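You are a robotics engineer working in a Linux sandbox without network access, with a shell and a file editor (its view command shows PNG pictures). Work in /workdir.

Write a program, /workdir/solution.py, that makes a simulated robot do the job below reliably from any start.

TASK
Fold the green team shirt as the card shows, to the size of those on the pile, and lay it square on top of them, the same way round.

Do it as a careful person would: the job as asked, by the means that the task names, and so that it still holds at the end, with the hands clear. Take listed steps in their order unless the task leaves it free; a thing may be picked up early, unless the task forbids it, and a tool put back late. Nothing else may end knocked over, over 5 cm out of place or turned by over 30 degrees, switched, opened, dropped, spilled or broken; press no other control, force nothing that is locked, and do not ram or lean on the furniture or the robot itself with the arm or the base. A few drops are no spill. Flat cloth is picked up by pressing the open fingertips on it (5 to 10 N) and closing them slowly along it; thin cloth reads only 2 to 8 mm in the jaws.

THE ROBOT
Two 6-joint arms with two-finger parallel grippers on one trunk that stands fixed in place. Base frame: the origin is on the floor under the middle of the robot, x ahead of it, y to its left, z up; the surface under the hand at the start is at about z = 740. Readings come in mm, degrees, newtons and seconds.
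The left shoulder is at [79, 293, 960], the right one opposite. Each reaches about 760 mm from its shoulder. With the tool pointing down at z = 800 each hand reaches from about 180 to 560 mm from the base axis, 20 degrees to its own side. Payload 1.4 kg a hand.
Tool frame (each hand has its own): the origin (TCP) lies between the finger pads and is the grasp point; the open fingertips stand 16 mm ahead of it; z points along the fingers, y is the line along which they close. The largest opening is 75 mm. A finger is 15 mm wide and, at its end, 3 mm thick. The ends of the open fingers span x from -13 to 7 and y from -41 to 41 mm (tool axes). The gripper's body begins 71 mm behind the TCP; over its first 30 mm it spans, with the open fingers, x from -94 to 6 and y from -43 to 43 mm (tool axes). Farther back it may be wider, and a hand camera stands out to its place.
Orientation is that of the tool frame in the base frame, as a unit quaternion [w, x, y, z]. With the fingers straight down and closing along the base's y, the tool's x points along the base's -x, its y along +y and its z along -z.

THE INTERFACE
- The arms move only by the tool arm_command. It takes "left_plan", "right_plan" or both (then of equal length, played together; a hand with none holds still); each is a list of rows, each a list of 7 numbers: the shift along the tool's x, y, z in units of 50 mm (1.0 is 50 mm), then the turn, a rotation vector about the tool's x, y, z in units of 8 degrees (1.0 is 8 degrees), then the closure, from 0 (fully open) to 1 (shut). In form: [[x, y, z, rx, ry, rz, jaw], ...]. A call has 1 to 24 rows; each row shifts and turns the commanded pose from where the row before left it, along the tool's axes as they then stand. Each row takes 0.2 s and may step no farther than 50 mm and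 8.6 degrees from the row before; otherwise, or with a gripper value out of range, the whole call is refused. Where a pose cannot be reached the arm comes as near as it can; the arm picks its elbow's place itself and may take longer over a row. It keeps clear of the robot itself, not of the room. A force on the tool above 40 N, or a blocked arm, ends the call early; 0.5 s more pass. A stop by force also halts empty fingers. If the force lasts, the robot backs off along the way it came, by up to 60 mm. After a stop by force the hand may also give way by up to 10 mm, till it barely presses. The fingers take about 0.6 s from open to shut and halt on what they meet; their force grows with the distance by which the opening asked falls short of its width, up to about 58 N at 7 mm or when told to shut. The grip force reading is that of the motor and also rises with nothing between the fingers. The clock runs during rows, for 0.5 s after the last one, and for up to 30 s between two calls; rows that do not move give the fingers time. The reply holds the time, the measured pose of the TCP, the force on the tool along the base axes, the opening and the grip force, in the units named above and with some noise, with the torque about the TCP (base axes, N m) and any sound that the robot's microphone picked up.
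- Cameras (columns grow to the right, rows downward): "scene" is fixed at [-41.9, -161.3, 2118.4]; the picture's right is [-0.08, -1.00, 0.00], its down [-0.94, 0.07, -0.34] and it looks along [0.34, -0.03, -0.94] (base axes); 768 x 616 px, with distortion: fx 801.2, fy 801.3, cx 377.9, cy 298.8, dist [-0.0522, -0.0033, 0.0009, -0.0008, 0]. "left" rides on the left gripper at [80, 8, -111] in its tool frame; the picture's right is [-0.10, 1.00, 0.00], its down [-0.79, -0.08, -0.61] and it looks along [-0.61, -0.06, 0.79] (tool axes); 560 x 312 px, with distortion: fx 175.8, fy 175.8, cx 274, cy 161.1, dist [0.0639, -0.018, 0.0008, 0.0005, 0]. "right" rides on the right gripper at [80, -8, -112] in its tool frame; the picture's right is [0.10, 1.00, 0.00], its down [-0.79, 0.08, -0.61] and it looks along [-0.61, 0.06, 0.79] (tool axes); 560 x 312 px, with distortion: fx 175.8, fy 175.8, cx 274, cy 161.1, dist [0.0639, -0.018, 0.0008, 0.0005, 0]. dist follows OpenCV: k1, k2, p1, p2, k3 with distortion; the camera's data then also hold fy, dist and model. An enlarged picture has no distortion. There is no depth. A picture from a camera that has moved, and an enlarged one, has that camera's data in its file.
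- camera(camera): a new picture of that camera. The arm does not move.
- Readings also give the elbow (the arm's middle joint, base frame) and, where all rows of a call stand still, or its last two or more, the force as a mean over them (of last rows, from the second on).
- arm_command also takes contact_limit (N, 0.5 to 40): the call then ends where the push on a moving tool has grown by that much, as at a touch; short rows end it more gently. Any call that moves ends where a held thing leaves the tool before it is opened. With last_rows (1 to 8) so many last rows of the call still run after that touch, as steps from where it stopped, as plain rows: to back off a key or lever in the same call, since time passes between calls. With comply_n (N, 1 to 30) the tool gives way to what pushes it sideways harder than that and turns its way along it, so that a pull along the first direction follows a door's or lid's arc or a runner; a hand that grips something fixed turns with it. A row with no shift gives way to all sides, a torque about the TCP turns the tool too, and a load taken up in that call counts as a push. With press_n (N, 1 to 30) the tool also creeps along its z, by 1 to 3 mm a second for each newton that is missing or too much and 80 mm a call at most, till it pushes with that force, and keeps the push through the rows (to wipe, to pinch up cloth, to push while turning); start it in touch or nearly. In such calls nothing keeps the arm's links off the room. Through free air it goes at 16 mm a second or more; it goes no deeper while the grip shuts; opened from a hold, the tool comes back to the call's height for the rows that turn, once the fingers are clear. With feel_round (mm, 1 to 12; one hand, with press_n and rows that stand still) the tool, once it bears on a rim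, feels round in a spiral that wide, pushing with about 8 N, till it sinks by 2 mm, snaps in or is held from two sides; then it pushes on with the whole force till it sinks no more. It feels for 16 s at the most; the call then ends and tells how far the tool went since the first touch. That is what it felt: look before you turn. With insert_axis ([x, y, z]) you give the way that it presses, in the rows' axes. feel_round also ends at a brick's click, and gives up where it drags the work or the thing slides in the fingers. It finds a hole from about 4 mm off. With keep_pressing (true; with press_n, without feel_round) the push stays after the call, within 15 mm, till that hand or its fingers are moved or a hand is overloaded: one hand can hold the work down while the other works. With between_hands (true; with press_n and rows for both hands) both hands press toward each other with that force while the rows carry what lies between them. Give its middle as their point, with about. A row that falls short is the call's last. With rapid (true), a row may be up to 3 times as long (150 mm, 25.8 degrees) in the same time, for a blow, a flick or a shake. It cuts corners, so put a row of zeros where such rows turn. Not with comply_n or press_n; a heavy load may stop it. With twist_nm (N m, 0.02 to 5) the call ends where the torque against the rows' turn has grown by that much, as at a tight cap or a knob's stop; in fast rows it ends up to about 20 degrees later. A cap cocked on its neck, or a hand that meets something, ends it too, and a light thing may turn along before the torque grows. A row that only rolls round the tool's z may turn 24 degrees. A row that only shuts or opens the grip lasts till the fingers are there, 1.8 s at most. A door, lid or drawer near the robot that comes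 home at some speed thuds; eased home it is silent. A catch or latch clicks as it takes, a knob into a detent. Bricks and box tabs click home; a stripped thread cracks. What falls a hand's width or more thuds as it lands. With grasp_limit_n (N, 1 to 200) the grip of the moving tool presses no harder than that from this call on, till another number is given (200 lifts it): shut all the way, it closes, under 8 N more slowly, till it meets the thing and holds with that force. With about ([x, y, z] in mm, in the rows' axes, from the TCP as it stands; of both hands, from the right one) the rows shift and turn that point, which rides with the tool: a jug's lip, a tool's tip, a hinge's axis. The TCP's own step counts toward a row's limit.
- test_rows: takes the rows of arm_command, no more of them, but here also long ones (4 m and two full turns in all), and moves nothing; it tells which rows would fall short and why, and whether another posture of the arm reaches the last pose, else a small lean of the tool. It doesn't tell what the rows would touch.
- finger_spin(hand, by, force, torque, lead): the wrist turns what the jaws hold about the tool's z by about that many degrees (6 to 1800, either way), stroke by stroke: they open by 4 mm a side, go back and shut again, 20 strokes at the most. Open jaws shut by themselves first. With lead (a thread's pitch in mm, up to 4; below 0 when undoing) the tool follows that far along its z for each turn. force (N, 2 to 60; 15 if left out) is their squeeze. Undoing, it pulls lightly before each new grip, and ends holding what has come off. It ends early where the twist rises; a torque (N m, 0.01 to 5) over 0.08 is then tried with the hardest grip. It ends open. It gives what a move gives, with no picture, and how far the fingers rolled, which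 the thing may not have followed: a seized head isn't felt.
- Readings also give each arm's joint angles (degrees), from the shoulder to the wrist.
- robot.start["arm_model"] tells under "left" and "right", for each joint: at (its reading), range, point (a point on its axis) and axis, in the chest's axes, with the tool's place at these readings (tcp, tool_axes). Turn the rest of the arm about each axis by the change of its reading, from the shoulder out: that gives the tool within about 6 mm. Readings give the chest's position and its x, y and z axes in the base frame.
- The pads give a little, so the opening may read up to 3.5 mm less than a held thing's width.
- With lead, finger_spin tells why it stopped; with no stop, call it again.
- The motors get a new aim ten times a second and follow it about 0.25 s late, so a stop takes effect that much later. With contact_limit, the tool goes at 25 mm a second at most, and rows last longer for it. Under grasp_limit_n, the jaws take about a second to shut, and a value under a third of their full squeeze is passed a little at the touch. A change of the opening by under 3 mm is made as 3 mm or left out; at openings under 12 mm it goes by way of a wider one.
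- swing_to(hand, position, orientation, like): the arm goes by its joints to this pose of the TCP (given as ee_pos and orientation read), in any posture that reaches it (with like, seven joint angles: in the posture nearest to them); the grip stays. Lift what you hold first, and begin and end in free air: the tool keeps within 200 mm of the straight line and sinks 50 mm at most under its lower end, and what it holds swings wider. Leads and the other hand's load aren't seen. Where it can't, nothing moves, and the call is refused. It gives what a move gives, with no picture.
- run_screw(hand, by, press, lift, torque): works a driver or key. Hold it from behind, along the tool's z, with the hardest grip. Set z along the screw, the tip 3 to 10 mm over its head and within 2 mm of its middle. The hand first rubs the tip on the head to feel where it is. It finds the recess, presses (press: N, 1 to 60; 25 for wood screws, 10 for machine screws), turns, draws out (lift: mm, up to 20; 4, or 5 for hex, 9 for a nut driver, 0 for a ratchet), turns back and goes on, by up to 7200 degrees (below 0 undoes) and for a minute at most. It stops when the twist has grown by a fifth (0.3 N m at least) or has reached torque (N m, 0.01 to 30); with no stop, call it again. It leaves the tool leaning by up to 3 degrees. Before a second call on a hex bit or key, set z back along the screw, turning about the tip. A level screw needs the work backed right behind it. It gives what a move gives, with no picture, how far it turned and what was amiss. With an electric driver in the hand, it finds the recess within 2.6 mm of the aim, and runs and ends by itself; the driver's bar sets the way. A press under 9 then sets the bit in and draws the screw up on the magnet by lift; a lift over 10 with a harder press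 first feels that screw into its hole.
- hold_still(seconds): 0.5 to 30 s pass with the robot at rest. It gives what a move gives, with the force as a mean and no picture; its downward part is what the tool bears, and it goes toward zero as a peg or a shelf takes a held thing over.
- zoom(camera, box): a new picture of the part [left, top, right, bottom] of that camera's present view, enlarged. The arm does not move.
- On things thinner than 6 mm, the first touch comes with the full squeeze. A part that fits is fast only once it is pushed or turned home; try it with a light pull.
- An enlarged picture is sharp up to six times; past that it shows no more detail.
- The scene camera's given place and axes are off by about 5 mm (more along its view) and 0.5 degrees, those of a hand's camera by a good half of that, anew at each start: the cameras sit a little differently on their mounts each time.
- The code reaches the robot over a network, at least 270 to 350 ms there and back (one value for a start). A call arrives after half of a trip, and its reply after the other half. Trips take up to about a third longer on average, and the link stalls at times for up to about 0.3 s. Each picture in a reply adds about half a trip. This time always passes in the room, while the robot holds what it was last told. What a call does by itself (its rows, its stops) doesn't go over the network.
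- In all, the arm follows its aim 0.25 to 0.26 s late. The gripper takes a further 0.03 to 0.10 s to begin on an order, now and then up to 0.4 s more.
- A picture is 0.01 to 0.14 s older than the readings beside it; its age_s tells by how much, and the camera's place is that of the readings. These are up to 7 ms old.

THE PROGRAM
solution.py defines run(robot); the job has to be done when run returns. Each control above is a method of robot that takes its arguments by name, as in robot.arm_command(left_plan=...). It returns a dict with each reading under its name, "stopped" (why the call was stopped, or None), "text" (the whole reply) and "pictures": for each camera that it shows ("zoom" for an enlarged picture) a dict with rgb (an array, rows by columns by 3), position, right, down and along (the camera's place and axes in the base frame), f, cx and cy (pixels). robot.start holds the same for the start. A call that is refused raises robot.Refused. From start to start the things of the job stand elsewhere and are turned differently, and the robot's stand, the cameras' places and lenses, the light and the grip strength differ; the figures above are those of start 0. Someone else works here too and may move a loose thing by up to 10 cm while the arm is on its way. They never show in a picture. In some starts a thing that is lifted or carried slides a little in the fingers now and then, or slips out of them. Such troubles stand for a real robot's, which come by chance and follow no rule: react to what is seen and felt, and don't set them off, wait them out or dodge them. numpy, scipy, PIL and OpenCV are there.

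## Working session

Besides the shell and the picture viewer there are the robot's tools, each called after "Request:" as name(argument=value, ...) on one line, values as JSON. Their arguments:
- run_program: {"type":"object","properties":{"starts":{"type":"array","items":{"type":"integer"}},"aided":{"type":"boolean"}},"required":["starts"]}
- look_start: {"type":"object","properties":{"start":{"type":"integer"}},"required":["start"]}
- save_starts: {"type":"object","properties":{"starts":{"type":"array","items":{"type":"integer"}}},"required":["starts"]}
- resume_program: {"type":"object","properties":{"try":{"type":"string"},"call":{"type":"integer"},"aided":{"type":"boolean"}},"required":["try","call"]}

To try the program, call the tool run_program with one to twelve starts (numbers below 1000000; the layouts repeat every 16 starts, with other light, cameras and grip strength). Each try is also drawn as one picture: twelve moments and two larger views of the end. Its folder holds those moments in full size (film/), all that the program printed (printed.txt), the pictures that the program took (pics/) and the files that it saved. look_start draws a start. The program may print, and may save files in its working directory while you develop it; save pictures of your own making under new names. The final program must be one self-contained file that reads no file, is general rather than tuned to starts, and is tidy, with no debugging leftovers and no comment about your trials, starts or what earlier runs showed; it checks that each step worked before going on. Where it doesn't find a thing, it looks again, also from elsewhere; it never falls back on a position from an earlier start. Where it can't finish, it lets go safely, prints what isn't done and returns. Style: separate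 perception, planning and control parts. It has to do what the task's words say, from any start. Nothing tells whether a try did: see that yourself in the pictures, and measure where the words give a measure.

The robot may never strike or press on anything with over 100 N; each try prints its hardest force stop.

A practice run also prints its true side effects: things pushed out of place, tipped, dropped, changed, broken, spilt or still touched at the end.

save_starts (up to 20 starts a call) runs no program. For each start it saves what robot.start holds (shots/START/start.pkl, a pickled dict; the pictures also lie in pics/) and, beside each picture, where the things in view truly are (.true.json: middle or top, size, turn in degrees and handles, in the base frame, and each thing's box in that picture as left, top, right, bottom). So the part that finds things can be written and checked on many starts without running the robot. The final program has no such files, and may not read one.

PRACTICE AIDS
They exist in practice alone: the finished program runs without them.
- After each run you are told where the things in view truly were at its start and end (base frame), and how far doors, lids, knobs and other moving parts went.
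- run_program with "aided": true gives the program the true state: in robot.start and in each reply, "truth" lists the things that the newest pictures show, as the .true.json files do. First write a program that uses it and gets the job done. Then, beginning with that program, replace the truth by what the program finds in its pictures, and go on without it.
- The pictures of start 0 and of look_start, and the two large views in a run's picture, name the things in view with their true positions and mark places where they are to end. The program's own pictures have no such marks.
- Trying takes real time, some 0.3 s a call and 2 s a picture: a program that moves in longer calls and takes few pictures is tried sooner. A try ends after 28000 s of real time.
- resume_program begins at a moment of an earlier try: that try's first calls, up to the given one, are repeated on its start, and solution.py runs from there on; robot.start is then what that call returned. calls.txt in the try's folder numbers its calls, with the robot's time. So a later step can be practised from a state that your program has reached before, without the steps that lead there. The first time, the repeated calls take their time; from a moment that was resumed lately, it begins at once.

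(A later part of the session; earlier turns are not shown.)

```bash
cd /workdir; ls; wc -l src/*.py dev/*.py; cat dev/tune.py; cat dev/hooks.py; cat dev/build.sh; cat dev/x2.py
```

```text
dev
pics
runs
shots
solution.py
src
start0
   203 src/a_geometry.py
   356 src/b_perception.py
   307 src/c_planning.py
   112 src/d_control.py
   313 src/e_job.py
    48 dev/cal.py
    34 dev/cal2.py
    12 dev/crop.py
    45 dev/e1.py
    74 dev/e2.py
    42 dev/e3.py
    84 dev/e4.py
    43 dev/e5.py
   115 dev/e6.py
     5 dev/ed.py
    22 dev/fin.py
    48 dev/fitcol.py
    32 dev/fitcol2.py
    77 dev/hooks.py
    14 dev/lay_feas.py
   134 dev/lib0.py
   131 dev/lib1.py
    15 dev/mock.py
    14 dev/mont.py
     6 dev/pf.py
     9 dev/probe_parse.py
    29 dev/replay.py
     5 dev/sheet.py
    35 dev/sim.py
    19 dev/snap.py
    24 dev/t_cal.py
    15 dev/t_feas.py
    15 dev/t_feas2.py
    13 dev/t_logo.py
    15 dev/t_logo0.py
    12 dev/t_logo1.py
    15 dev/t_pk.py
    14 dev/trace.py
     4 dev/tune.py
    14 dev/tv.py
    20 dev/util.py
    16 dev/x1.py
     2 dev/x2.py
    13 dev/zs.py
  2575 total
from types import SimpleNamespace
TUNE=SimpleNamespace(du=4,over=0,rise=.4,bow=0,taut=10,inset=27,hforce=5,aside=6,
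  lean=-39.5,clean=-41,croll=0,cshift=0,bite=51,clampz=6,stop=35,z1=20,ex=1.4,tip=15,cforce=13,force=6,H=270,uend=463,hsweep=30,hz1=32,spinforce=6,
  padu=10,padz=18,padforce=4,padgap=75.,nudges=2)
import os,re,time,builtins,pickle,traceback,json
np.set_printoptions(precision=1,suppress=True,linewidth=220)
_m=re.search(r'start(\d+)',os.getcwd()); START=int(_m.group(1)) if _m else int(os.environ.get('START',0))
def log(*a):
    with open('log.txt','a') as f: builtins.print(*a,file=f)
T0=time.time(); D=SimpleNamespace(n=0,truth=None,pile=None,job=None,pics=[],npic=0)
def angles_of(R):
    e=Rotation.from_matrix(R*[-1,1,-1]).as_euler('ZXY',degrees=True); return np.round([e[0],-e[2],e[1]],1)
def true_frame(t):
    o=np.array(t['own_corners'])[:,:2]; o=(o[0]+o[1])/2; return Frame(o,bearing(np.array(t['neck'][:2])-o))
def local(F,t,key='own_corners'):
    return str([[*np.round(F.uv(p)).astype(int).tolist(),int(p[2]-F.origin[2])] for p in t[key]+[t['neck']]]).replace(' ','')+' top %d'%(t['top_z']-F.origin[2])
class Proxy:
    def __init__(s,r): s.r=r; s.start=r.start; s.Refused=getattr(r,'Refused',Exception); s.note(r.start)
    def note(s,r):
        for t in r.get('truth') or []:
            if t['name']=='green team shirt': D.truth=t
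            if 'folded' in t['name'] and t['centre'][2]>785: D.pile=Frame(t['centre'],t['yaw']+90,802)
    def arm_command(s,**k):
        r=s.r.arm_command(**k); D.n+=1
        if r['stopped'] or 'short' in r['text']: log('   STOP',r['stopped'],[l for l in r['text'].split('\n') if 'short' in l])
        return r
    def camera(s,**k):
        r=s.r.camera(**k); D.n+=1; s.note(r); D.pics.append((D.n,k['camera'])); return r
    def zoom(s,**k):
        r=s.r.zoom(**k); D.n+=1; s.note(r); return r
    def test_rows(s,**k):
        r=s.r.test_rows(**k); D.n+=1; log('   test',r['text'][:170].replace('\n',' ')); return r
_play=Body.play
def play(s,paths):
    try: _play(s,paths)
    finally:
        for h in paths:
            c,m,r=s.aim(h),s.pose(h),s.state
            log(f"  c{D.n} t={r['time']} rt={time.time()-T0:.0f} {h} n={len(paths[h])} room={room(s.arms[h],paths[h]):.0f} at={m.position.round()} {angles_of(m.axes).round()} err={m.position-c.position} F={r[h+'_ft_force']} op={r[h+'_opening']}")
Body.play=play
def show(x):
    if isinstance(x,Fit): return f'{x.frame} size {x.size} doubt {x.doubt} support {x.support}'
    if isinstance(x,Frame): return str(x)+' z %.0f'%x.origin[2]
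    return str(x)[:80]
def trace(name):
    f=getattr(Job,name)
    def g(s,*a,**k):
        n0=D.n; t0=time.process_time(); r=f(s,*a,**k); log(f'{name} c{n0}-{D.n} cpu {time.process_time()-t0:.1f} ->',show(r))
        if name in ('find_pile','check_pile'): log('    pile',s.pile and show(s.pile),'| true',D.pile)
        if D.truth and isinstance(r,(Fit,Frame)):
            F=r.frame if isinstance(r,Fit) else r
            if name in('find_laid',): log('    print at',s.pile.uv(F.origin),round(wrap(F.yaw-s.pile.yaw),1),'true',local(D.pile,D.truth,'corners'),local(D.pile,D.truth))
            else: log('    true own',local(F,D.truth),'corners',local(F,D.truth,'corners'))
        if name=='survey':
            log('    errors',*[c.error for c in s.body.cameras.values()])
        pickle.dump(dict(n=D.n,aims={h:tuple(v) for h,v in s.body.aims.items()},errors={h:c.error for h,c in s.body.cameras.items()},
            mounts={h:(s.body.cameras[h].offset,s.body.cameras[h].axes) for h in SIDE},pile=s.pile and (s.pile.origin,s.pile.yaw)),open('state.pkl','wb'))
        return r
    setattr(Job,name,g)
for _n in 'survey find_pile find_spread flip find_strip take_hem find_packet check_pile choose_sense find_laid'.split():
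    if hasattr(Job,_n): trace(_n)
_fit=fit_outline
def fit_outline(views,frame,*a,**k):
    r=_fit(views,frame,*a,**k); log('   fit',len(views),'views; from',frame,'->',show(r)); return r
_mis=mismatch
def mismatch(views,*a,**k):
    r=_mis(views,*a,**k)
    if len(views)>1 or r[0]>8: log('   mismatch',len(views),np.round(r))
    return r
_run=run
def run(robot):
    try: _run(Proxy(robot))
    except Exception: log(traceback.format_exc()); builtins.print(traceback.format_exc()[-400:])

def _snap(job,name,F,point,half,*cams):
    pic=job.body.robot.start['pictures']['scene']; o=np.array(pic['position']); l=(point-o)@picture_axes(pic); c=l[:2]/l[2]; c=c*(1+pic['dist'][0]*(c@c))*pic['f']+[pic['cx'],pic['cy']]; h=half*pic['f']/l[2]
    H,W=pic['rgb'].shape[:2]; c=np.clip(c,h+1,[W-h-1,H-h-1])
    for cam in cams: job.body.look(cam)
    job.body.robot.zoom(camera='scene',box=[int(c[0]-h),int(c[1]-h),int(c[0]+h),int(c[1]+h)])
    log('  snap',name,'c%d'%D.n,*(['own',local(F,D.truth),'corners',local(F,D.truth,'corners')] if D.truth else []))
D.snap=_snap
#!/bin/bash
cd /workdir; cat src/[a-e]_*.py dev/tune.py dev/hooks.py "$@" > solution.py; python -c "import ast;ast.parse(open('solution.py').read())"
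PLAN={0:(0,1.4,4),1:(10,1.4,4),2:(10,1.4,4),4:(20,1.4,4),5:(10,2,7),7:(0,2,7),8:(20,2,7),9:(10,2,2),10:(0,1.4,2),11:(10,1.4,4),13:(20,1.4,2),14:(0,2,4)}
_v=PLAN.get(START%16,PLAN[0]); TUNE.__dict__.update(zip('cshift ex padforce'.split(),_v)); log('VARIANT',_v)
```

```bash
cd /workdir; cat src/a_geometry.py src/c_planning.py
```

```text
"""Fold the green team shirt as the card shows and lay it on the pile.

The hands first look at the spread shirt from several sides; its outline tells
where it lies and how far each arm's readings are off. Then the sides go in,
the hem goes up to the collar, the packet is turned round on the table, taken
along its fold by the long edges of the fingers, and laid face up on the pile.

Units are mm, degrees and newtons. A garment's own axes are u (towards the
collar) and v (to the left of that).
"""
from collections import namedtuple

import cv2
import numpy as np
from scipy.spatial.transform import Rotation

# ---------------------------------------------------------------- geometry

TABLE = 740.0
UP = np.array([0.0, 0.0, 1.0])
SIDE = {"left": 1, "right": -1}
OTHER = {"left": "right", "right": "left"}


class GiveUp(Exception):
    """The job cannot go on; the message says why."""


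def dot(a, b):
    return (a * b).sum(-1)


def norm(a):
    return np.linalg.norm(a, axis=-1)


def wrap(angle):
    return (angle + 180) % 360 - 180


def heading(yaw):
    a = np.radians(yaw)
    return np.stack([np.cos(a), np.sin(a), 0 * a], -1)


def bearing(vector):
    return np.degrees(np.arctan2(vector[..., 1], vector[..., 0]))


def stacked(*columns):
    return np.stack(np.broadcast_arrays(*columns), -1).astype(float)


def turned(degrees):
    return Rotation.from_rotvec(np.radians(degrees)).as_matrix()


def turn_between(a, b):
    return np.degrees(Rotation.from_matrix(a.T @ b).as_rotvec())


class Frame:
    """Level axes: u along the given yaw, v to its left, z up from the origin."""

    def __init__(self, origin, yaw, height=TABLE):
        self.origin = np.array([origin[0], origin[1], height], float)
        self.yaw = float(wrap(yaw))
        self.u, self.v = heading(self.yaw), heading(self.yaw + 90)

    def at(self, u, v, z=0.0):
        return self.origin + stacked(u, v, z) @ np.array([self.u, self.v, UP])

    def uv(self, points):
        offset = np.asarray(points, float)[..., :2] - self.origin[:2]
        return offset @ np.array([self.u[:2], self.v[:2]]).T

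    def moved(self, u=0.0, v=0.0, turn=0.0):
        return Frame(self.at(u, v), self.yaw + turn, self.origin[2])

    def __str__(self):
        return "x %.0f, y %.0f, turned %.1f" % (*self.origin[:2], self.yaw)


# -------------------------------------------------------------- kinematics

BASE = {hand: np.array([60.0, 300.0 * s, 960.0]) for hand, s in SIDE.items()}
SHOULDER, UPPER_ARM, FOREARM, WRIST = 20.0, 264.0, 252.2, 74.0
ELBOW_BEND = 0.2402
TOOL = np.array([44.0, 0.0, 166.6])       # the TCP from the wrist, tool axes
STIFFNESS = np.array([80.0, 80.0, 80.0, 10.0, 10.0, 10.0]) * 1000   # N mm/rad
PLATFORM = np.array([[-300.0, -470.0, 788.0], [167.0, 470.0, 862.0]])
HULL = np.array([                         # spheres round the hand: x, y, z, r
    [82, 0, -113, 34], [-85, 35, -85, 17], [-85, -35, -85, 17],
    [0, 35, -80, 17], [0, -35, -80, 17], [-44, 35, -85, 17],
    [-44, -35, -85, 17], [0, 25, 5, 8], [0, -25, 5, 8], [-44, 0, -160, 42],
], float)


def orient(angles):
    """Tool axes for (yaw, lean, roll); at zero the fingers point down.

    The fingers close across the yaw. Lean swings them forward along it, and
    roll swings them to its left.
    """
    angles = np.asarray(angles, float)
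    euler = (angles[..., [0, 2, 1]] * [1, 1, -1]).reshape(-1, 3)
    axes = Rotation.from_euler("ZXY", euler, degrees=True).as_matrix()
    return (axes * [-1, 1, -1]).reshape(angles.shape[:-1] + (3, 3))


def inverse(hand, position, axes):
    """Joint angles for a tool pose, and the room left before full stretch."""
    x, z = axes[..., 0], axes[..., 2]
    wrist = position - axes @ TOOL - BASE[hand]
    swing = bearing(wrist)
    out, across = heading(swing), heading(swing + 90)
    pitch = np.arctan2(dot(z, out), z[..., 2]) % (2 * np.pi)
    link = np.sin(pitch)[..., None] * out + np.cos(pitch)[..., None] * UP
    reach = wrist - WRIST * link - SHOULDER * out
    a, b = UPPER_ARM, FOREARM
    d = np.clip(norm(reach), 30, a + b - 0.1)
    shoulder = (np.arctan2(dot(reach, out), reach[..., 2])
                - np.arccos((a * a + d * d - b * b) / (2 * a * d)))
    elbow = np.pi + ELBOW_BEND - np.arccos((a * a + b * b - d * d) / (2 * a * b))
    unrolled = np.cross(across, link)
    sway = np.arcsin(np.clip(dot(z, across), -1, 1))
    spin = np.arctan2(dot(x, np.cross(z, unrolled)), dot(x, unrolled))
    rest = np.degrees([shoulder, elbow, pitch - shoulder - elbow, sway, spin])
    return np.stack([swing, *rest], -1), a + b - norm(reach)


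def forward(hand, joints):
    """The tool's position and axes at these joint angles."""
    out, across = heading(joints[..., 0]), heading(joints[..., 0] + 90)
    q = np.moveaxis(np.radians(joints), -1, 0)[..., None]

    def along(pitch):
        return np.sin(pitch) * out + np.cos(pitch) * UP

    link = along(q[1] + q[2] + q[3])
    wrist = (BASE[hand] + SHOULDER * out + UPPER_ARM * along(q[1])
             + FOREARM * along(q[1] + q[2] - ELBOW_BEND) + WRIST * link)
    z = np.cos(q[4]) * link + np.sin(q[4]) * across
    unrolled = along(q[1] + q[2] + q[3] + np.pi / 2)
    x = np.cos(q[5]) * unrolled + np.sin(q[5]) * np.cross(z, unrolled)
    axes = np.stack([x, np.cross(z, x), z], -1)
    return wrist + axes @ TOOL, axes


def box_distance(points, box):
    d = np.maximum(box[0] - points, points - box[1])
    return norm(np.maximum(d, 0)) + np.minimum(d.max(-1), 0)


class Arm:
    """One arm, with the errors of its readings and of its camera's place.

    error holds six joint offsets, a shift of the base and one of the camera.
    """

    spread = np.array([1, 1.5, 1.5, 3, 3, 3, 8, 8, 6, 2.5, 2.5, 2.5], float)

    def __init__(self, hand):
        self.hand = hand
        self.error = np.zeros(12)

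    def pose(self, joints, error=None):
        """Where the tool truly is when the motors read these angles."""
        error = self.error if error is None else error
        position, axes = forward(self.hand, joints + error[:6])
        return position + error[6:9], axes

    def joints(self, position, axes):
        """The motor angles that truly bring the tool to this pose."""
        joints, _ = inverse(self.hand, position - self.error[6:9], axes)
        return joints - self.error[:6]

    def margin(self, position, axes):
        """How far a pose keeps from the joints' ends and the robot's body."""
        q, slack = inverse(self.hand, position - self.error[6:9], axes)
        q = q - self.error[:6]
        position, axes = forward(self.hand, q)
        spheres = position[..., None, :] + np.swapaxes(axes @ HULL[:, :3].T, -1, -2)
        radius = HULL[:, 3]
        out, pitch = heading(q[..., 0]), np.radians(q[..., 1:2])
        upper = (np.sin(pitch) * out + np.cos(pitch) * UP)[..., None, :]
        offset = spheres - (BASE[self.hand] + SHOULDER * out)[..., None, :]
        offset -= np.clip(dot(offset, upper), 0, UPPER_ARM)[..., None] * upper
        foot = spheres - BASE[self.hand]
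        foot[..., 2] = np.maximum(foot[..., 2], 0)
        return np.min([
            slack / 1.5, (q[..., 2] - 14) / 2, 175 - q[..., 2], 88 - abs(q[..., 3]),
            88 - abs(q[..., 4]), 118 - abs(q[..., 5]),
            (box_distance(spheres, PLATFORM) - radius).min(-1),
            (norm(offset) - 48 - radius).min(-1),
            (norm(foot) - 50 - radius).min(-1)], 0)

    def pressing(self, joints, point, force):
        """The aim at which the soft joints press a tool point down that hard."""
        position, axes = forward(self.hand, joints + np.eye(7, 6) * 0.1)
        height = (position + axes @ point)[:, 2]
        lever = (height[:6] - height[6]) / np.radians(0.1)
        return joints - np.degrees(force * lever / STIFFNESS)


# ---------------------------------------------------------------- planning

Pose = namedtuple("Pose", "position axes gap")
OPEN = 75.0
FOLDED = np.array([244.0, 215.0, 21.0])       # length, width, thickness
CORNERS = np.array([[1, 1], [1, -1], [-1, -1], [-1, 1]])
SHIRT_MIDDLE = np.array([255.0, 0.0])
ROOM = 8.0                                    # the margin that a path should keep


def fingertips(axes):
    """The tool point with which the ends of the fingers meet the table."""
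    return stacked(-7 * np.clip(6 * axes[..., 2, 0], -1, 1), 0, 16)


def blades(axes):
    """The middle of the fingers' long edges, as a tool point."""
    return np.broadcast_to([-51.0, 0.0, -19.0], axes.shape[:-1])


def placed(point, axes, gap=OPEN, touch=fingertips):
    return Pose(point - dot(axes, touch(axes)[..., None, :]), axes, gap)


def shifted(pose, shift=0.0, gap=None):
    return Pose(pose.position + shift, pose.axes, pose.gap if gap is None else gap)


def pressed(arm, pose, force, touch=fingertips):
    """The aim that holds a pose against the table with that force."""
    joints = arm.pressing(arm.joints(pose.position, pose.axes), touch(pose.axes), force)
    return Pose(*arm.pose(joints), pose.gap)


def line(a, b, rows):
    turn = turn_between(a.axes, b.axes)
    return [Pose(a.position + s * (b.position - a.position), a.axes @ turned(s * turn),
                 a.gap + s * (b.gap - a.gap)) for s in np.arange(1, rows + 1) / rows]


def rows_between(a, b, step=49.0, turn=8.5):
    return int(max(norm(a.position - b.position) / step,
                   norm(turn_between(a.axes, b.axes)) / turn)) + 1


def swing(arm, a, b, rows=None):
    """A path through free air along which the joints move evenly."""
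    rows = rows or rows_between(a, b, 42, 7.5)
    first, last = arm.joints(a.position, a.axes), arm.joints(b.position, b.axes)
    return [Pose(*arm.pose(first + s * (last - first)), a.gap + s * (b.gap - a.gap))
            for s in np.arange(1, rows + 1) / rows]


def room(arm, path):
    return arm.margin(np.array([p.position for p in path]), np.array([p.axes for p in path])).min()


def steer(arm, points, wish, leeway, touch=fingertips):
    """The angles nearest to the wished ones at which the arm follows the points.

    leeway gives a step and a number of steps for each of yaw, lean and roll.
    """
    points = np.atleast_2d(points)
    steps = np.stack(np.meshgrid(*[np.arange(-n, n + 1) for _, n in leeway]), -1).reshape(-1, 3)
    angles = np.broadcast_to(wish, points.shape)[:, None] + steps * [s for s, _ in leeway]
    poses = placed(points[:, None], orient(angles), touch=touch)
    cost = dot(steps, steps) + 30 * np.maximum(ROOM - arm.margin(poses.position, poses.axes), 0)
    total, before = cost[0], []
    if len(points) > 1:
        jump = 4.0 * norm(steps[:, None] - steps) ** 2
        for here in cost[1:]:
            before.append((total[:, None] + jump).argmin(0))
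            total = (total[:, None] + jump).min(0) + here
    choice = [total.argmin()]
    for links in before[::-1]:
        choice.insert(0, links[choice[0]])
    return angles[np.arange(len(points)), choice]


def follow(points, angles, gap=0.0, touch=fingertips):
    return [placed(p, axes, gap, touch) for p, axes in zip(points, orient(angles))]


class Grip:
    """A pinch: one finger stays at the point, the other gathers cloth up to it."""

    def __init__(self, arm, point, outward, angles, opening, touch=fingertips):
        self.arm, self.point, self.opening, self.touch = arm, point, opening, touch
        self.angles, self.axes = angles, orient(angles)
        self.outward = self.axes[:, 1] * np.sign(self.axes[:, 1] @ outward)

    def pose(self, height=0.0, gap=None):
        gap = self.opening if gap is None else gap
        level = self.outward * [1, 1, 0]
        lift = height + abs(self.outward[2]) * gap / 2
        return placed(self.point + level * gap / 2 + UP * lift, self.axes, gap, self.touch)

    def approach(self):
        return [self.pose(75), self.pose(50), self.pose(28)]

    def closing(self, force):
        start, end = (pressed(self.arm, self.pose(0, gap), force, self.touch)
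                      for gap in (self.opening, 0))
        return (line(self.pose(28), self.pose(), 3) + line(self.pose(), start, 2) + [start]
                + line(start, end, 6) + [end] * 2)


def letting_go(end, onward, sweep, back):
    """Open away from the cloth, brush its gathered edge out and rise."""
    across = end.axes[:, 1] * np.sign(end.axes[:, 1] @ onward)
    opened = shifted(end, 15 * across + UP * max(0, -30 * across[2]), 30.0)
    swept = shifted(opened, sweep * onward)
    return (line(end, opened, 2) + [opened] + line(opened, swept, 3)
            + line(swept, shifted(swept, back + 45 * UP), 2))


def arc(start, end, rise, rows):
    """Points of a half turn from start to end; rise is 1 for a half circle."""
    angle = np.linspace(0, np.pi, rows + 1)[:, None]
    return (start + (end - start) * (1 - np.cos(angle)) / 2
            + UP * rise * norm(end - start) / 2 * np.sin(angle))


Flip = namedtuple("Flip", "grip carry release room")


def plan_flip(arm, shirt, side, start, end, opening, wish, leeway, rise, sweep, rows, bow=0.0):
    """Pinch the shirt at (u, v) on one side and turn that part over, inward."""
    inward = -side * shirt.v
    here, there = shirt.at(start[0], side * start[1]), shirt.at(end[0], side * end[1], end[2])
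    first, = steer(arm, here - inward * opening / 2, wish, leeway[:2] + [(1, 0)])
    last, = steer(arm, there + inward * (sweep + 12), [2 * shirt.yaw - first[0], wish[1], 20 * side], leeway)
    grip = Grip(arm, here, -inward, first, opening)
    points = arc(here + 8 * UP, there, rise, rows) + bow * np.sin(np.linspace(0, np.pi, rows + 1))[:, None] * shirt.u
    carry = follow(points, np.linspace(first, last, rows + 1))
    outward = heading(bearing(there - BASE[arm.hand]))
    back = -35 * outward * (norm(there - BASE[arm.hand]) > 500)
    release = letting_go(carry[-1], inward, sweep, back)
    return Flip(grip, carry, release, room(arm, grip.approach() + [grip.pose()] + carry + release))


def plan_sleeve(arm, shirt, side):
    """Take a sleeve by its cuff and lay it across, the shirt's side with it."""
    return plan_flip(arm, shirt, side, (359, 231), (359 + TUNE.du, FOLDED[1] - 231 - TUNE.over, 18), 46,
                     (shirt.yaw + 25 * side, 8, 0), [(5, 5), (8, 6), (8, 6)], TUNE.rise, 35, 16, TUNE.bow)


def best_plan(planner, arms, shirt, side):
    """The plan for the arm on that side, or for the other if it has more room."""
    near, far = (planner(arms[hand], shirt, side) for hand in list(SIDE)[::side])
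    return near if near.room >= min(far.room, ROOM - 2) else far


HEM_BITE = 32.0


def plan_hem_grips(arms, strip, across, lean):
    """Two pinches on the hem, the hands leaning apart to clear one another."""
    grips = {}
    for hand, side in SIDE.items():
        point = strip.at(HEM_BITE, across[hand])
        angles, = steer(arms[hand], point - 24 * strip.u, (strip.yaw - 90 * side, lean, 0),
                        [(1, 0), (1, 0), (3, 8)])
        grips[hand] = Grip(arms[hand], point, -strip.u, angles, 48)
    return grips


def plan_hem_path(grips, strip, u, v, z):
    """Carry both pinches along a path of their midpoint, the hem taut between."""
    half = norm(grips["left"].point - grips["right"].point) / 2 + TUNE.taut * np.clip(np.maximum.accumulate(z) / 60, 0, 1)
    paths = {}
    for hand, grip in grips.items():
        points = strip.at(u, v + SIDE[hand] * half, z)
        paths[hand] = follow(points, steer(grip.arm, points, grip.angles * [1, 1, 0],
                                           [(1, 0), (1, 0), (4, 12)]))
    return paths


def hem_room(arms, shirt):
    grips = plan_hem_grips(arms, shirt, {"left": 80, "right": -80}, 22)
    return min(room(g.arm, g.approach() + [g.pose()]) for g in grips.values())


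def plan_slide(arms, shirt, shift):
    """Draw the spread shirt along by a fingertip near its leading edge."""
    way = shift / norm(shift)
    start, span, _ = outline_sides(spread_outline())
    rim = np.linspace(start, start + span, 30).reshape(-1, 2) - SHIRT_MIDDLE
    lead = rim[np.argmax(rim @ way / norm(rim))] * 0.85 + SHIRT_MIDDLE
    points = shirt.at(*np.linspace(lead, lead + shift, int(norm(shift) / 12) + 3).T)
    plans = []
    for arm in arms.values():
        yaw = bearing(points[0] - BASE[arm.hand])
        angles = max((steer(arm, p, (yaw, 5, 0), [(1, 0), (4, 12), (1, 0)])[0] for p in points[[0, -1]]),
                     key=lambda a: abs(a[1] - 5))
        path = follow(points, [angles] * len(points))
        plans.append((min(room(arm, path + [shifted(path[0], 70 * UP)]), ROOM) - abs(angles[1]) / 20, arm, path))
    return max(plans, key=lambda plan: plan[0])[1:]


def working_room(arms, shirt):
    """The least room that any pinch on the spread shirt would leave."""
    least = hem_room(arms, shirt) - 8
    for side in (-1, 1):
        if least > -4:
            least = min(least, best_plan(plan_sleeve, arms, shirt, side).room)
    return least


def choose_shift(arms, shirt):
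    """The shortest slide (u, v) that brings the whole shirt within easy reach."""
    if working_room(arms, shirt) >= 2:
        return np.zeros(2)
    best = np.array([250.0, np.clip(shirt.origin[1], -60, 200)])
    shifts = [shirt.uv(best + [x, y]) for x in (0, 12, -10) for y in (0, -25, 25)]
    rooms = [min(working_room(arms, shirt.moved(*s)), 3) - abs(s[1]) / 25 for s in shifts]
    return shifts[np.argmax(rooms)]


SPIN_GAIN = 0.73
HANG = 215.0


def plan_spin(arm, packet, goal):
    """Turn and shift the packet under the open fingertips; it lags the turn."""
    turn = wrap(goal.yaw - packet.yaw + 60) - 60
    turn = np.clip(turn / SPIN_GAIN, -200, 200)
    rows = int(max(abs(turn) / 8, norm(goal.origin - packet.origin) / 20)) + 3
    points = np.linspace(packet.at(0, 0, 8), goal.at(0, 0, 8), rows)
    yaws = bearing(points - BASE[arm.hand]).mean() + turn * np.linspace(-0.5, 0.5, rows)
    angles = steer(arm, points, stacked(yaws, 13, 0), [(1, 0), (3, 6), (3, 2)])
    return follow(points, angles, OPEN)


def clamp_angles(facing, sense, tip=0.0):
    """Blades level along an edge that faces that way; sense picks their direction."""
    return stacked(facing + 90 * sense, TUNE.lean, -sense * tip)


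def plan_clamp(arm, packet, length, sense):
    """Take the packet's fold between the long edges of the fingers."""
    point = packet.at(TUNE.bite - length / 2, -sense * TUNE.cshift, TUNE.clampz)
    opening = min(TUNE.bite + 20, OPEN)
    angles, = steer(arm, point - packet.u * opening / 2,
                    clamp_angles(packet.yaw + 180, sense, -TUNE.croll) + [0, TUNE.clean - TUNE.lean, 0],
                    [(3, 1), (1, 0), (3, 4)], blades)
    return Grip(arm, point, -packet.u, angles, opening, blades)


def clamp_room(arm, packet, length, sense):
    grip = plan_clamp(arm, packet, length, sense)
    return room(arm, grip.approach() + [grip.pose()])


def choose_turning_place(arm, packet, pile, sense):
    """Where to leave the packet: fold away from the arm, clear of pile and edge."""
    corners = CORNERS * FOLDED[:2] / 2
    rim = np.linspace(corners, np.roll(corners, 1, 0), 8).reshape(-1, 2)
    best = (np.inf, None)
    for x in range(365, 450, 15):
        for y in range(-100, 110, 15):
            for skew in (0, 8):
                goal = Frame((x, y), bearing(np.array([x, y, 0]) - BASE[arm.hand]) + 180 + skew * sense)
                gap = (abs(pile.uv(goal.at(*rim.T))) - FOLDED[:2] / 2).max(1).min()
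                cost = norm(goal.origin - packet.origin) + 8 * max(55 - gap, 0)
                if cost < best[0]:
                    near = [goal.moved(-15, 0, t) for t in (-10, 10)]
                    cost += 20 * max(ROOM - min(clamp_room(arm, f, FOLDED[0], sense) for f in near), 0)
                    best = min(best, (cost, goal), key=lambda b: b[0])
    return best[1]


def plan_lift(grip, packet, length, sense):
    """Peel the packet off the table from its fold, till it hangs free."""
    top = packet.at(length / 2 - 40, -sense * TUNE.cshift, HANG + 20)
    angle = np.linspace(0, np.pi / 2, 13)[:, None]
    span = top - grip.point
    points = grip.point + 8 * UP + span * ([1, 1, 0] * (1 - np.cos(angle)) + UP * np.sin(angle))
    wish = clamp_angles(packet.yaw + 180, sense)
    return follow(points, steer(grip.arm, points, wish, [(3, 5), (1, 0), (6, 4)], blades), 0, blades)


def lay_points(pile, length):
    """Down behind the pile, then forward over it so that the collar trails."""
    hang, share = HANG, np.linspace(0, 1, 17)
    far, near = FOLDED[0] / 2 + 25, TUNE.stop - FOLDED[0] / 2
    low = TUNE.z1 + (hang - 35 - TUNE.z1) * (1 - np.minimum(share / 0.9, 1) ** TUNE.ex)
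    return (pile.at(np.r_[far, far, far + (near - far) * share], 0, np.r_[hang + 25, hang - 5, low]),
            np.r_[0, 0, share] * TUNE.tip)


def plan_lay(arm, start, facing, pile, length, sense):
    """Carry the hanging packet round to the pile and lay it on; also the room left."""
    lay, tip = lay_points(pile.moved(0, sense * TUNE.cshift), length)
    base, share = BASE[arm.hand], np.r_[0, 0, (1 - np.cos(np.linspace(0, np.pi, 17)[:-1])) / 2]
    ends = np.array([start, lay[0]]) - base
    carry = base + heading(np.interp(share, [0, 1], bearing(ends))) * np.interp(share, [0, 1], norm(ends[:, :2]))[:, None]
    carry[:, 2] = np.interp(np.arange(len(share)), [0, 4], [start[2], lay[0, 2]])
    facings = facing + wrap(pile.yaw - facing) * np.r_[share, np.ones(len(lay))]
    points = np.r_[carry, lay]
    angles = steer(arm, points, clamp_angles(facings, sense, np.r_[0 * share, tip]),
                   [(3, 5), (1, 0), (6, 12)], blades)
    path = follow(points, angles, 0, blades)
    wish = clamp_angles(pile.yaw, sense, TUNE.tip)
    return path[:len(carry) + 1], path[len(carry) + 1:], room(arm, path) - 0.05 * abs(wrap(angles[-8:] - wish)).mean(0) @ [4, 0, 1]
```

```bash
cd /workdir; cat src/d_control.py
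```

```text
# ----------------------------------------------------------------- control

class Stopped(Exception):
    """A move ended early."""


def plan_rows(start, path):
    """The rows of arm_command that lead from a pose along a path."""
    return [[float(x) for x in (*a.axes.T @ (b.position - a.position) / 50,
                                *turn_between(a.axes, b.axes) / 8,
                                np.clip(1 - b.gap / OPEN, 0, 1))]
            for a, b in zip([start] + path, path)]


class Body:
    """The robot's arms and cameras, driven in true poses rather than readings."""

    def __init__(self, robot):
        self.robot, self.state = robot, robot.start
        self.arms = {hand: Arm(hand) for hand in SIDE}
        self.aims = {hand: self._reading(hand) for hand in SIDE}
        self.cameras = {hand: HandCamera(self.arms[hand], self.aims[hand], self.state["pictures"][hand])
                        for hand in SIDE}
        self.cameras["scene"] = SceneCamera()

    def _reading(self, hand):
        w, x, y, z = self.state[hand + "_orientation"]
        return Pose(np.array(self.state[hand + "_ee_pos"], float),
                    Rotation.from_quat([x, y, z, w]).as_matrix(), self.opening(hand))

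    def _true(self, hand, pose):
        return Pose(*self.arms[hand].pose(inverse(hand, pose.position, pose.axes)[0]), pose.gap)

    def _motor(self, hand, pose):
        return Pose(*forward(hand, self.arms[hand].joints(pose.position, pose.axes)), pose.gap)

    def aim(self, hand):
        """Where the hand was last sent."""
        return self._true(hand, self.aims[hand])

    def pose(self, hand):
        """Where the hand has got to."""
        return self._true(hand, self._reading(hand))

    def opening(self, hand):
        return float(self.state[hand + "_opening"])

    def look(self, *names):
        return [View(self.cameras[name], self.robot.camera(camera=name)["pictures"][name])
                for name in names]

    def reaches(self, paths):
        """Whether the robot itself finds every pose of these paths in reach."""
        plans = {hand + "_plan": plan_rows(self.aims[hand], [self._motor(hand, p) for p in path])
                 for hand, path in paths.items()}
        return "fall short" not in self.robot.test_rows(**plans)["text"]

    def play(self, paths):
        """Run the hands' paths together; raise Stopped if they end early."""
        steps = {hand: [self.aims[hand]] for hand in paths}
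        for k in range(max(map(len, paths.values()))):
            goals = {hand: self._motor(hand, path[min(k, len(path) - 1)]) for hand, path in paths.items()}
            rows = max(rows_between(steps[hand][-1], goals[hand]) for hand in paths)
            for hand in paths:
                steps[hand] += line(steps[hand][-1], goals[hand], rows)
        count = len(steps[hand]) - 1
        for part in np.array_split(np.arange(1, count + 1), -(-count // 24)):
            parts = {hand: steps[hand][part[0]:part[-1] + 1] for hand in paths}
            self.state = self.robot.arm_command(
                **{hand + "_plan": plan_rows(self.aims[hand], parts[hand]) for hand in paths})
            self.aims.update({hand: parts[hand][-1] for hand in paths})
            if self.state["stopped"] or "short by" in self.state["text"]:
                for hand in paths:
                    self.aims[hand] = self._reading(hand)._replace(gap=self.aims[hand].gap)
                raise Stopped(self.state["stopped"] or "a pose was out of reach")

    def swings(self, goals):
        """Paths of equal length that take the hands to these poses."""
        rows = max(rows_between(self.aim(hand), goal, 42, 7.5) for hand, goal in goals.items())
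        return {hand: swing(self.arms[hand], self.aim(hand), goal, rows) for hand, goal in goals.items()}

    def go(self, goals):
        self.play(self.swings(goals))

    def hover(self, grips):
        """Bring the opened fingers to just above their pinches."""
        paths = self.swings({grip.arm.hand: grip.approach()[0] for grip in grips})
        self.play({grip.arm.hand: paths[grip.arm.hand] + grip.approach() for grip in grips})

    def pinch(self, grips, force):
        """Press the open fingers down and close them; whether each holds cloth."""
        self.play({grip.arm.hand: grip.closing(force) for grip in grips})
        return all(self.holds(grip.arm.hand) for grip in grips)

    def holds(self, hand):
        return self.opening(hand) > 0.9

    def let_go(self, hands):
        """Open where the hands are, and lift them clear."""
        paths = {}
        for hand in hands:
            here = self.pose(hand)
            opened = shifted(here, 3 * UP, max(here.gap, 40.0))
            clear = shifted(opened, UP * max(TABLE + 170 - here.position[2], 0))
            inward = -heading(bearing(clear.position - BASE[hand]))
            for _ in range(12):
                if inverse(hand, clear.position, clear.axes)[1] < 12:
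                    clear = shifted(clear, 8 * inward)
            paths[hand] = [opened] * 4 + line(opened, clear, 6)
        self.play(paths)
```

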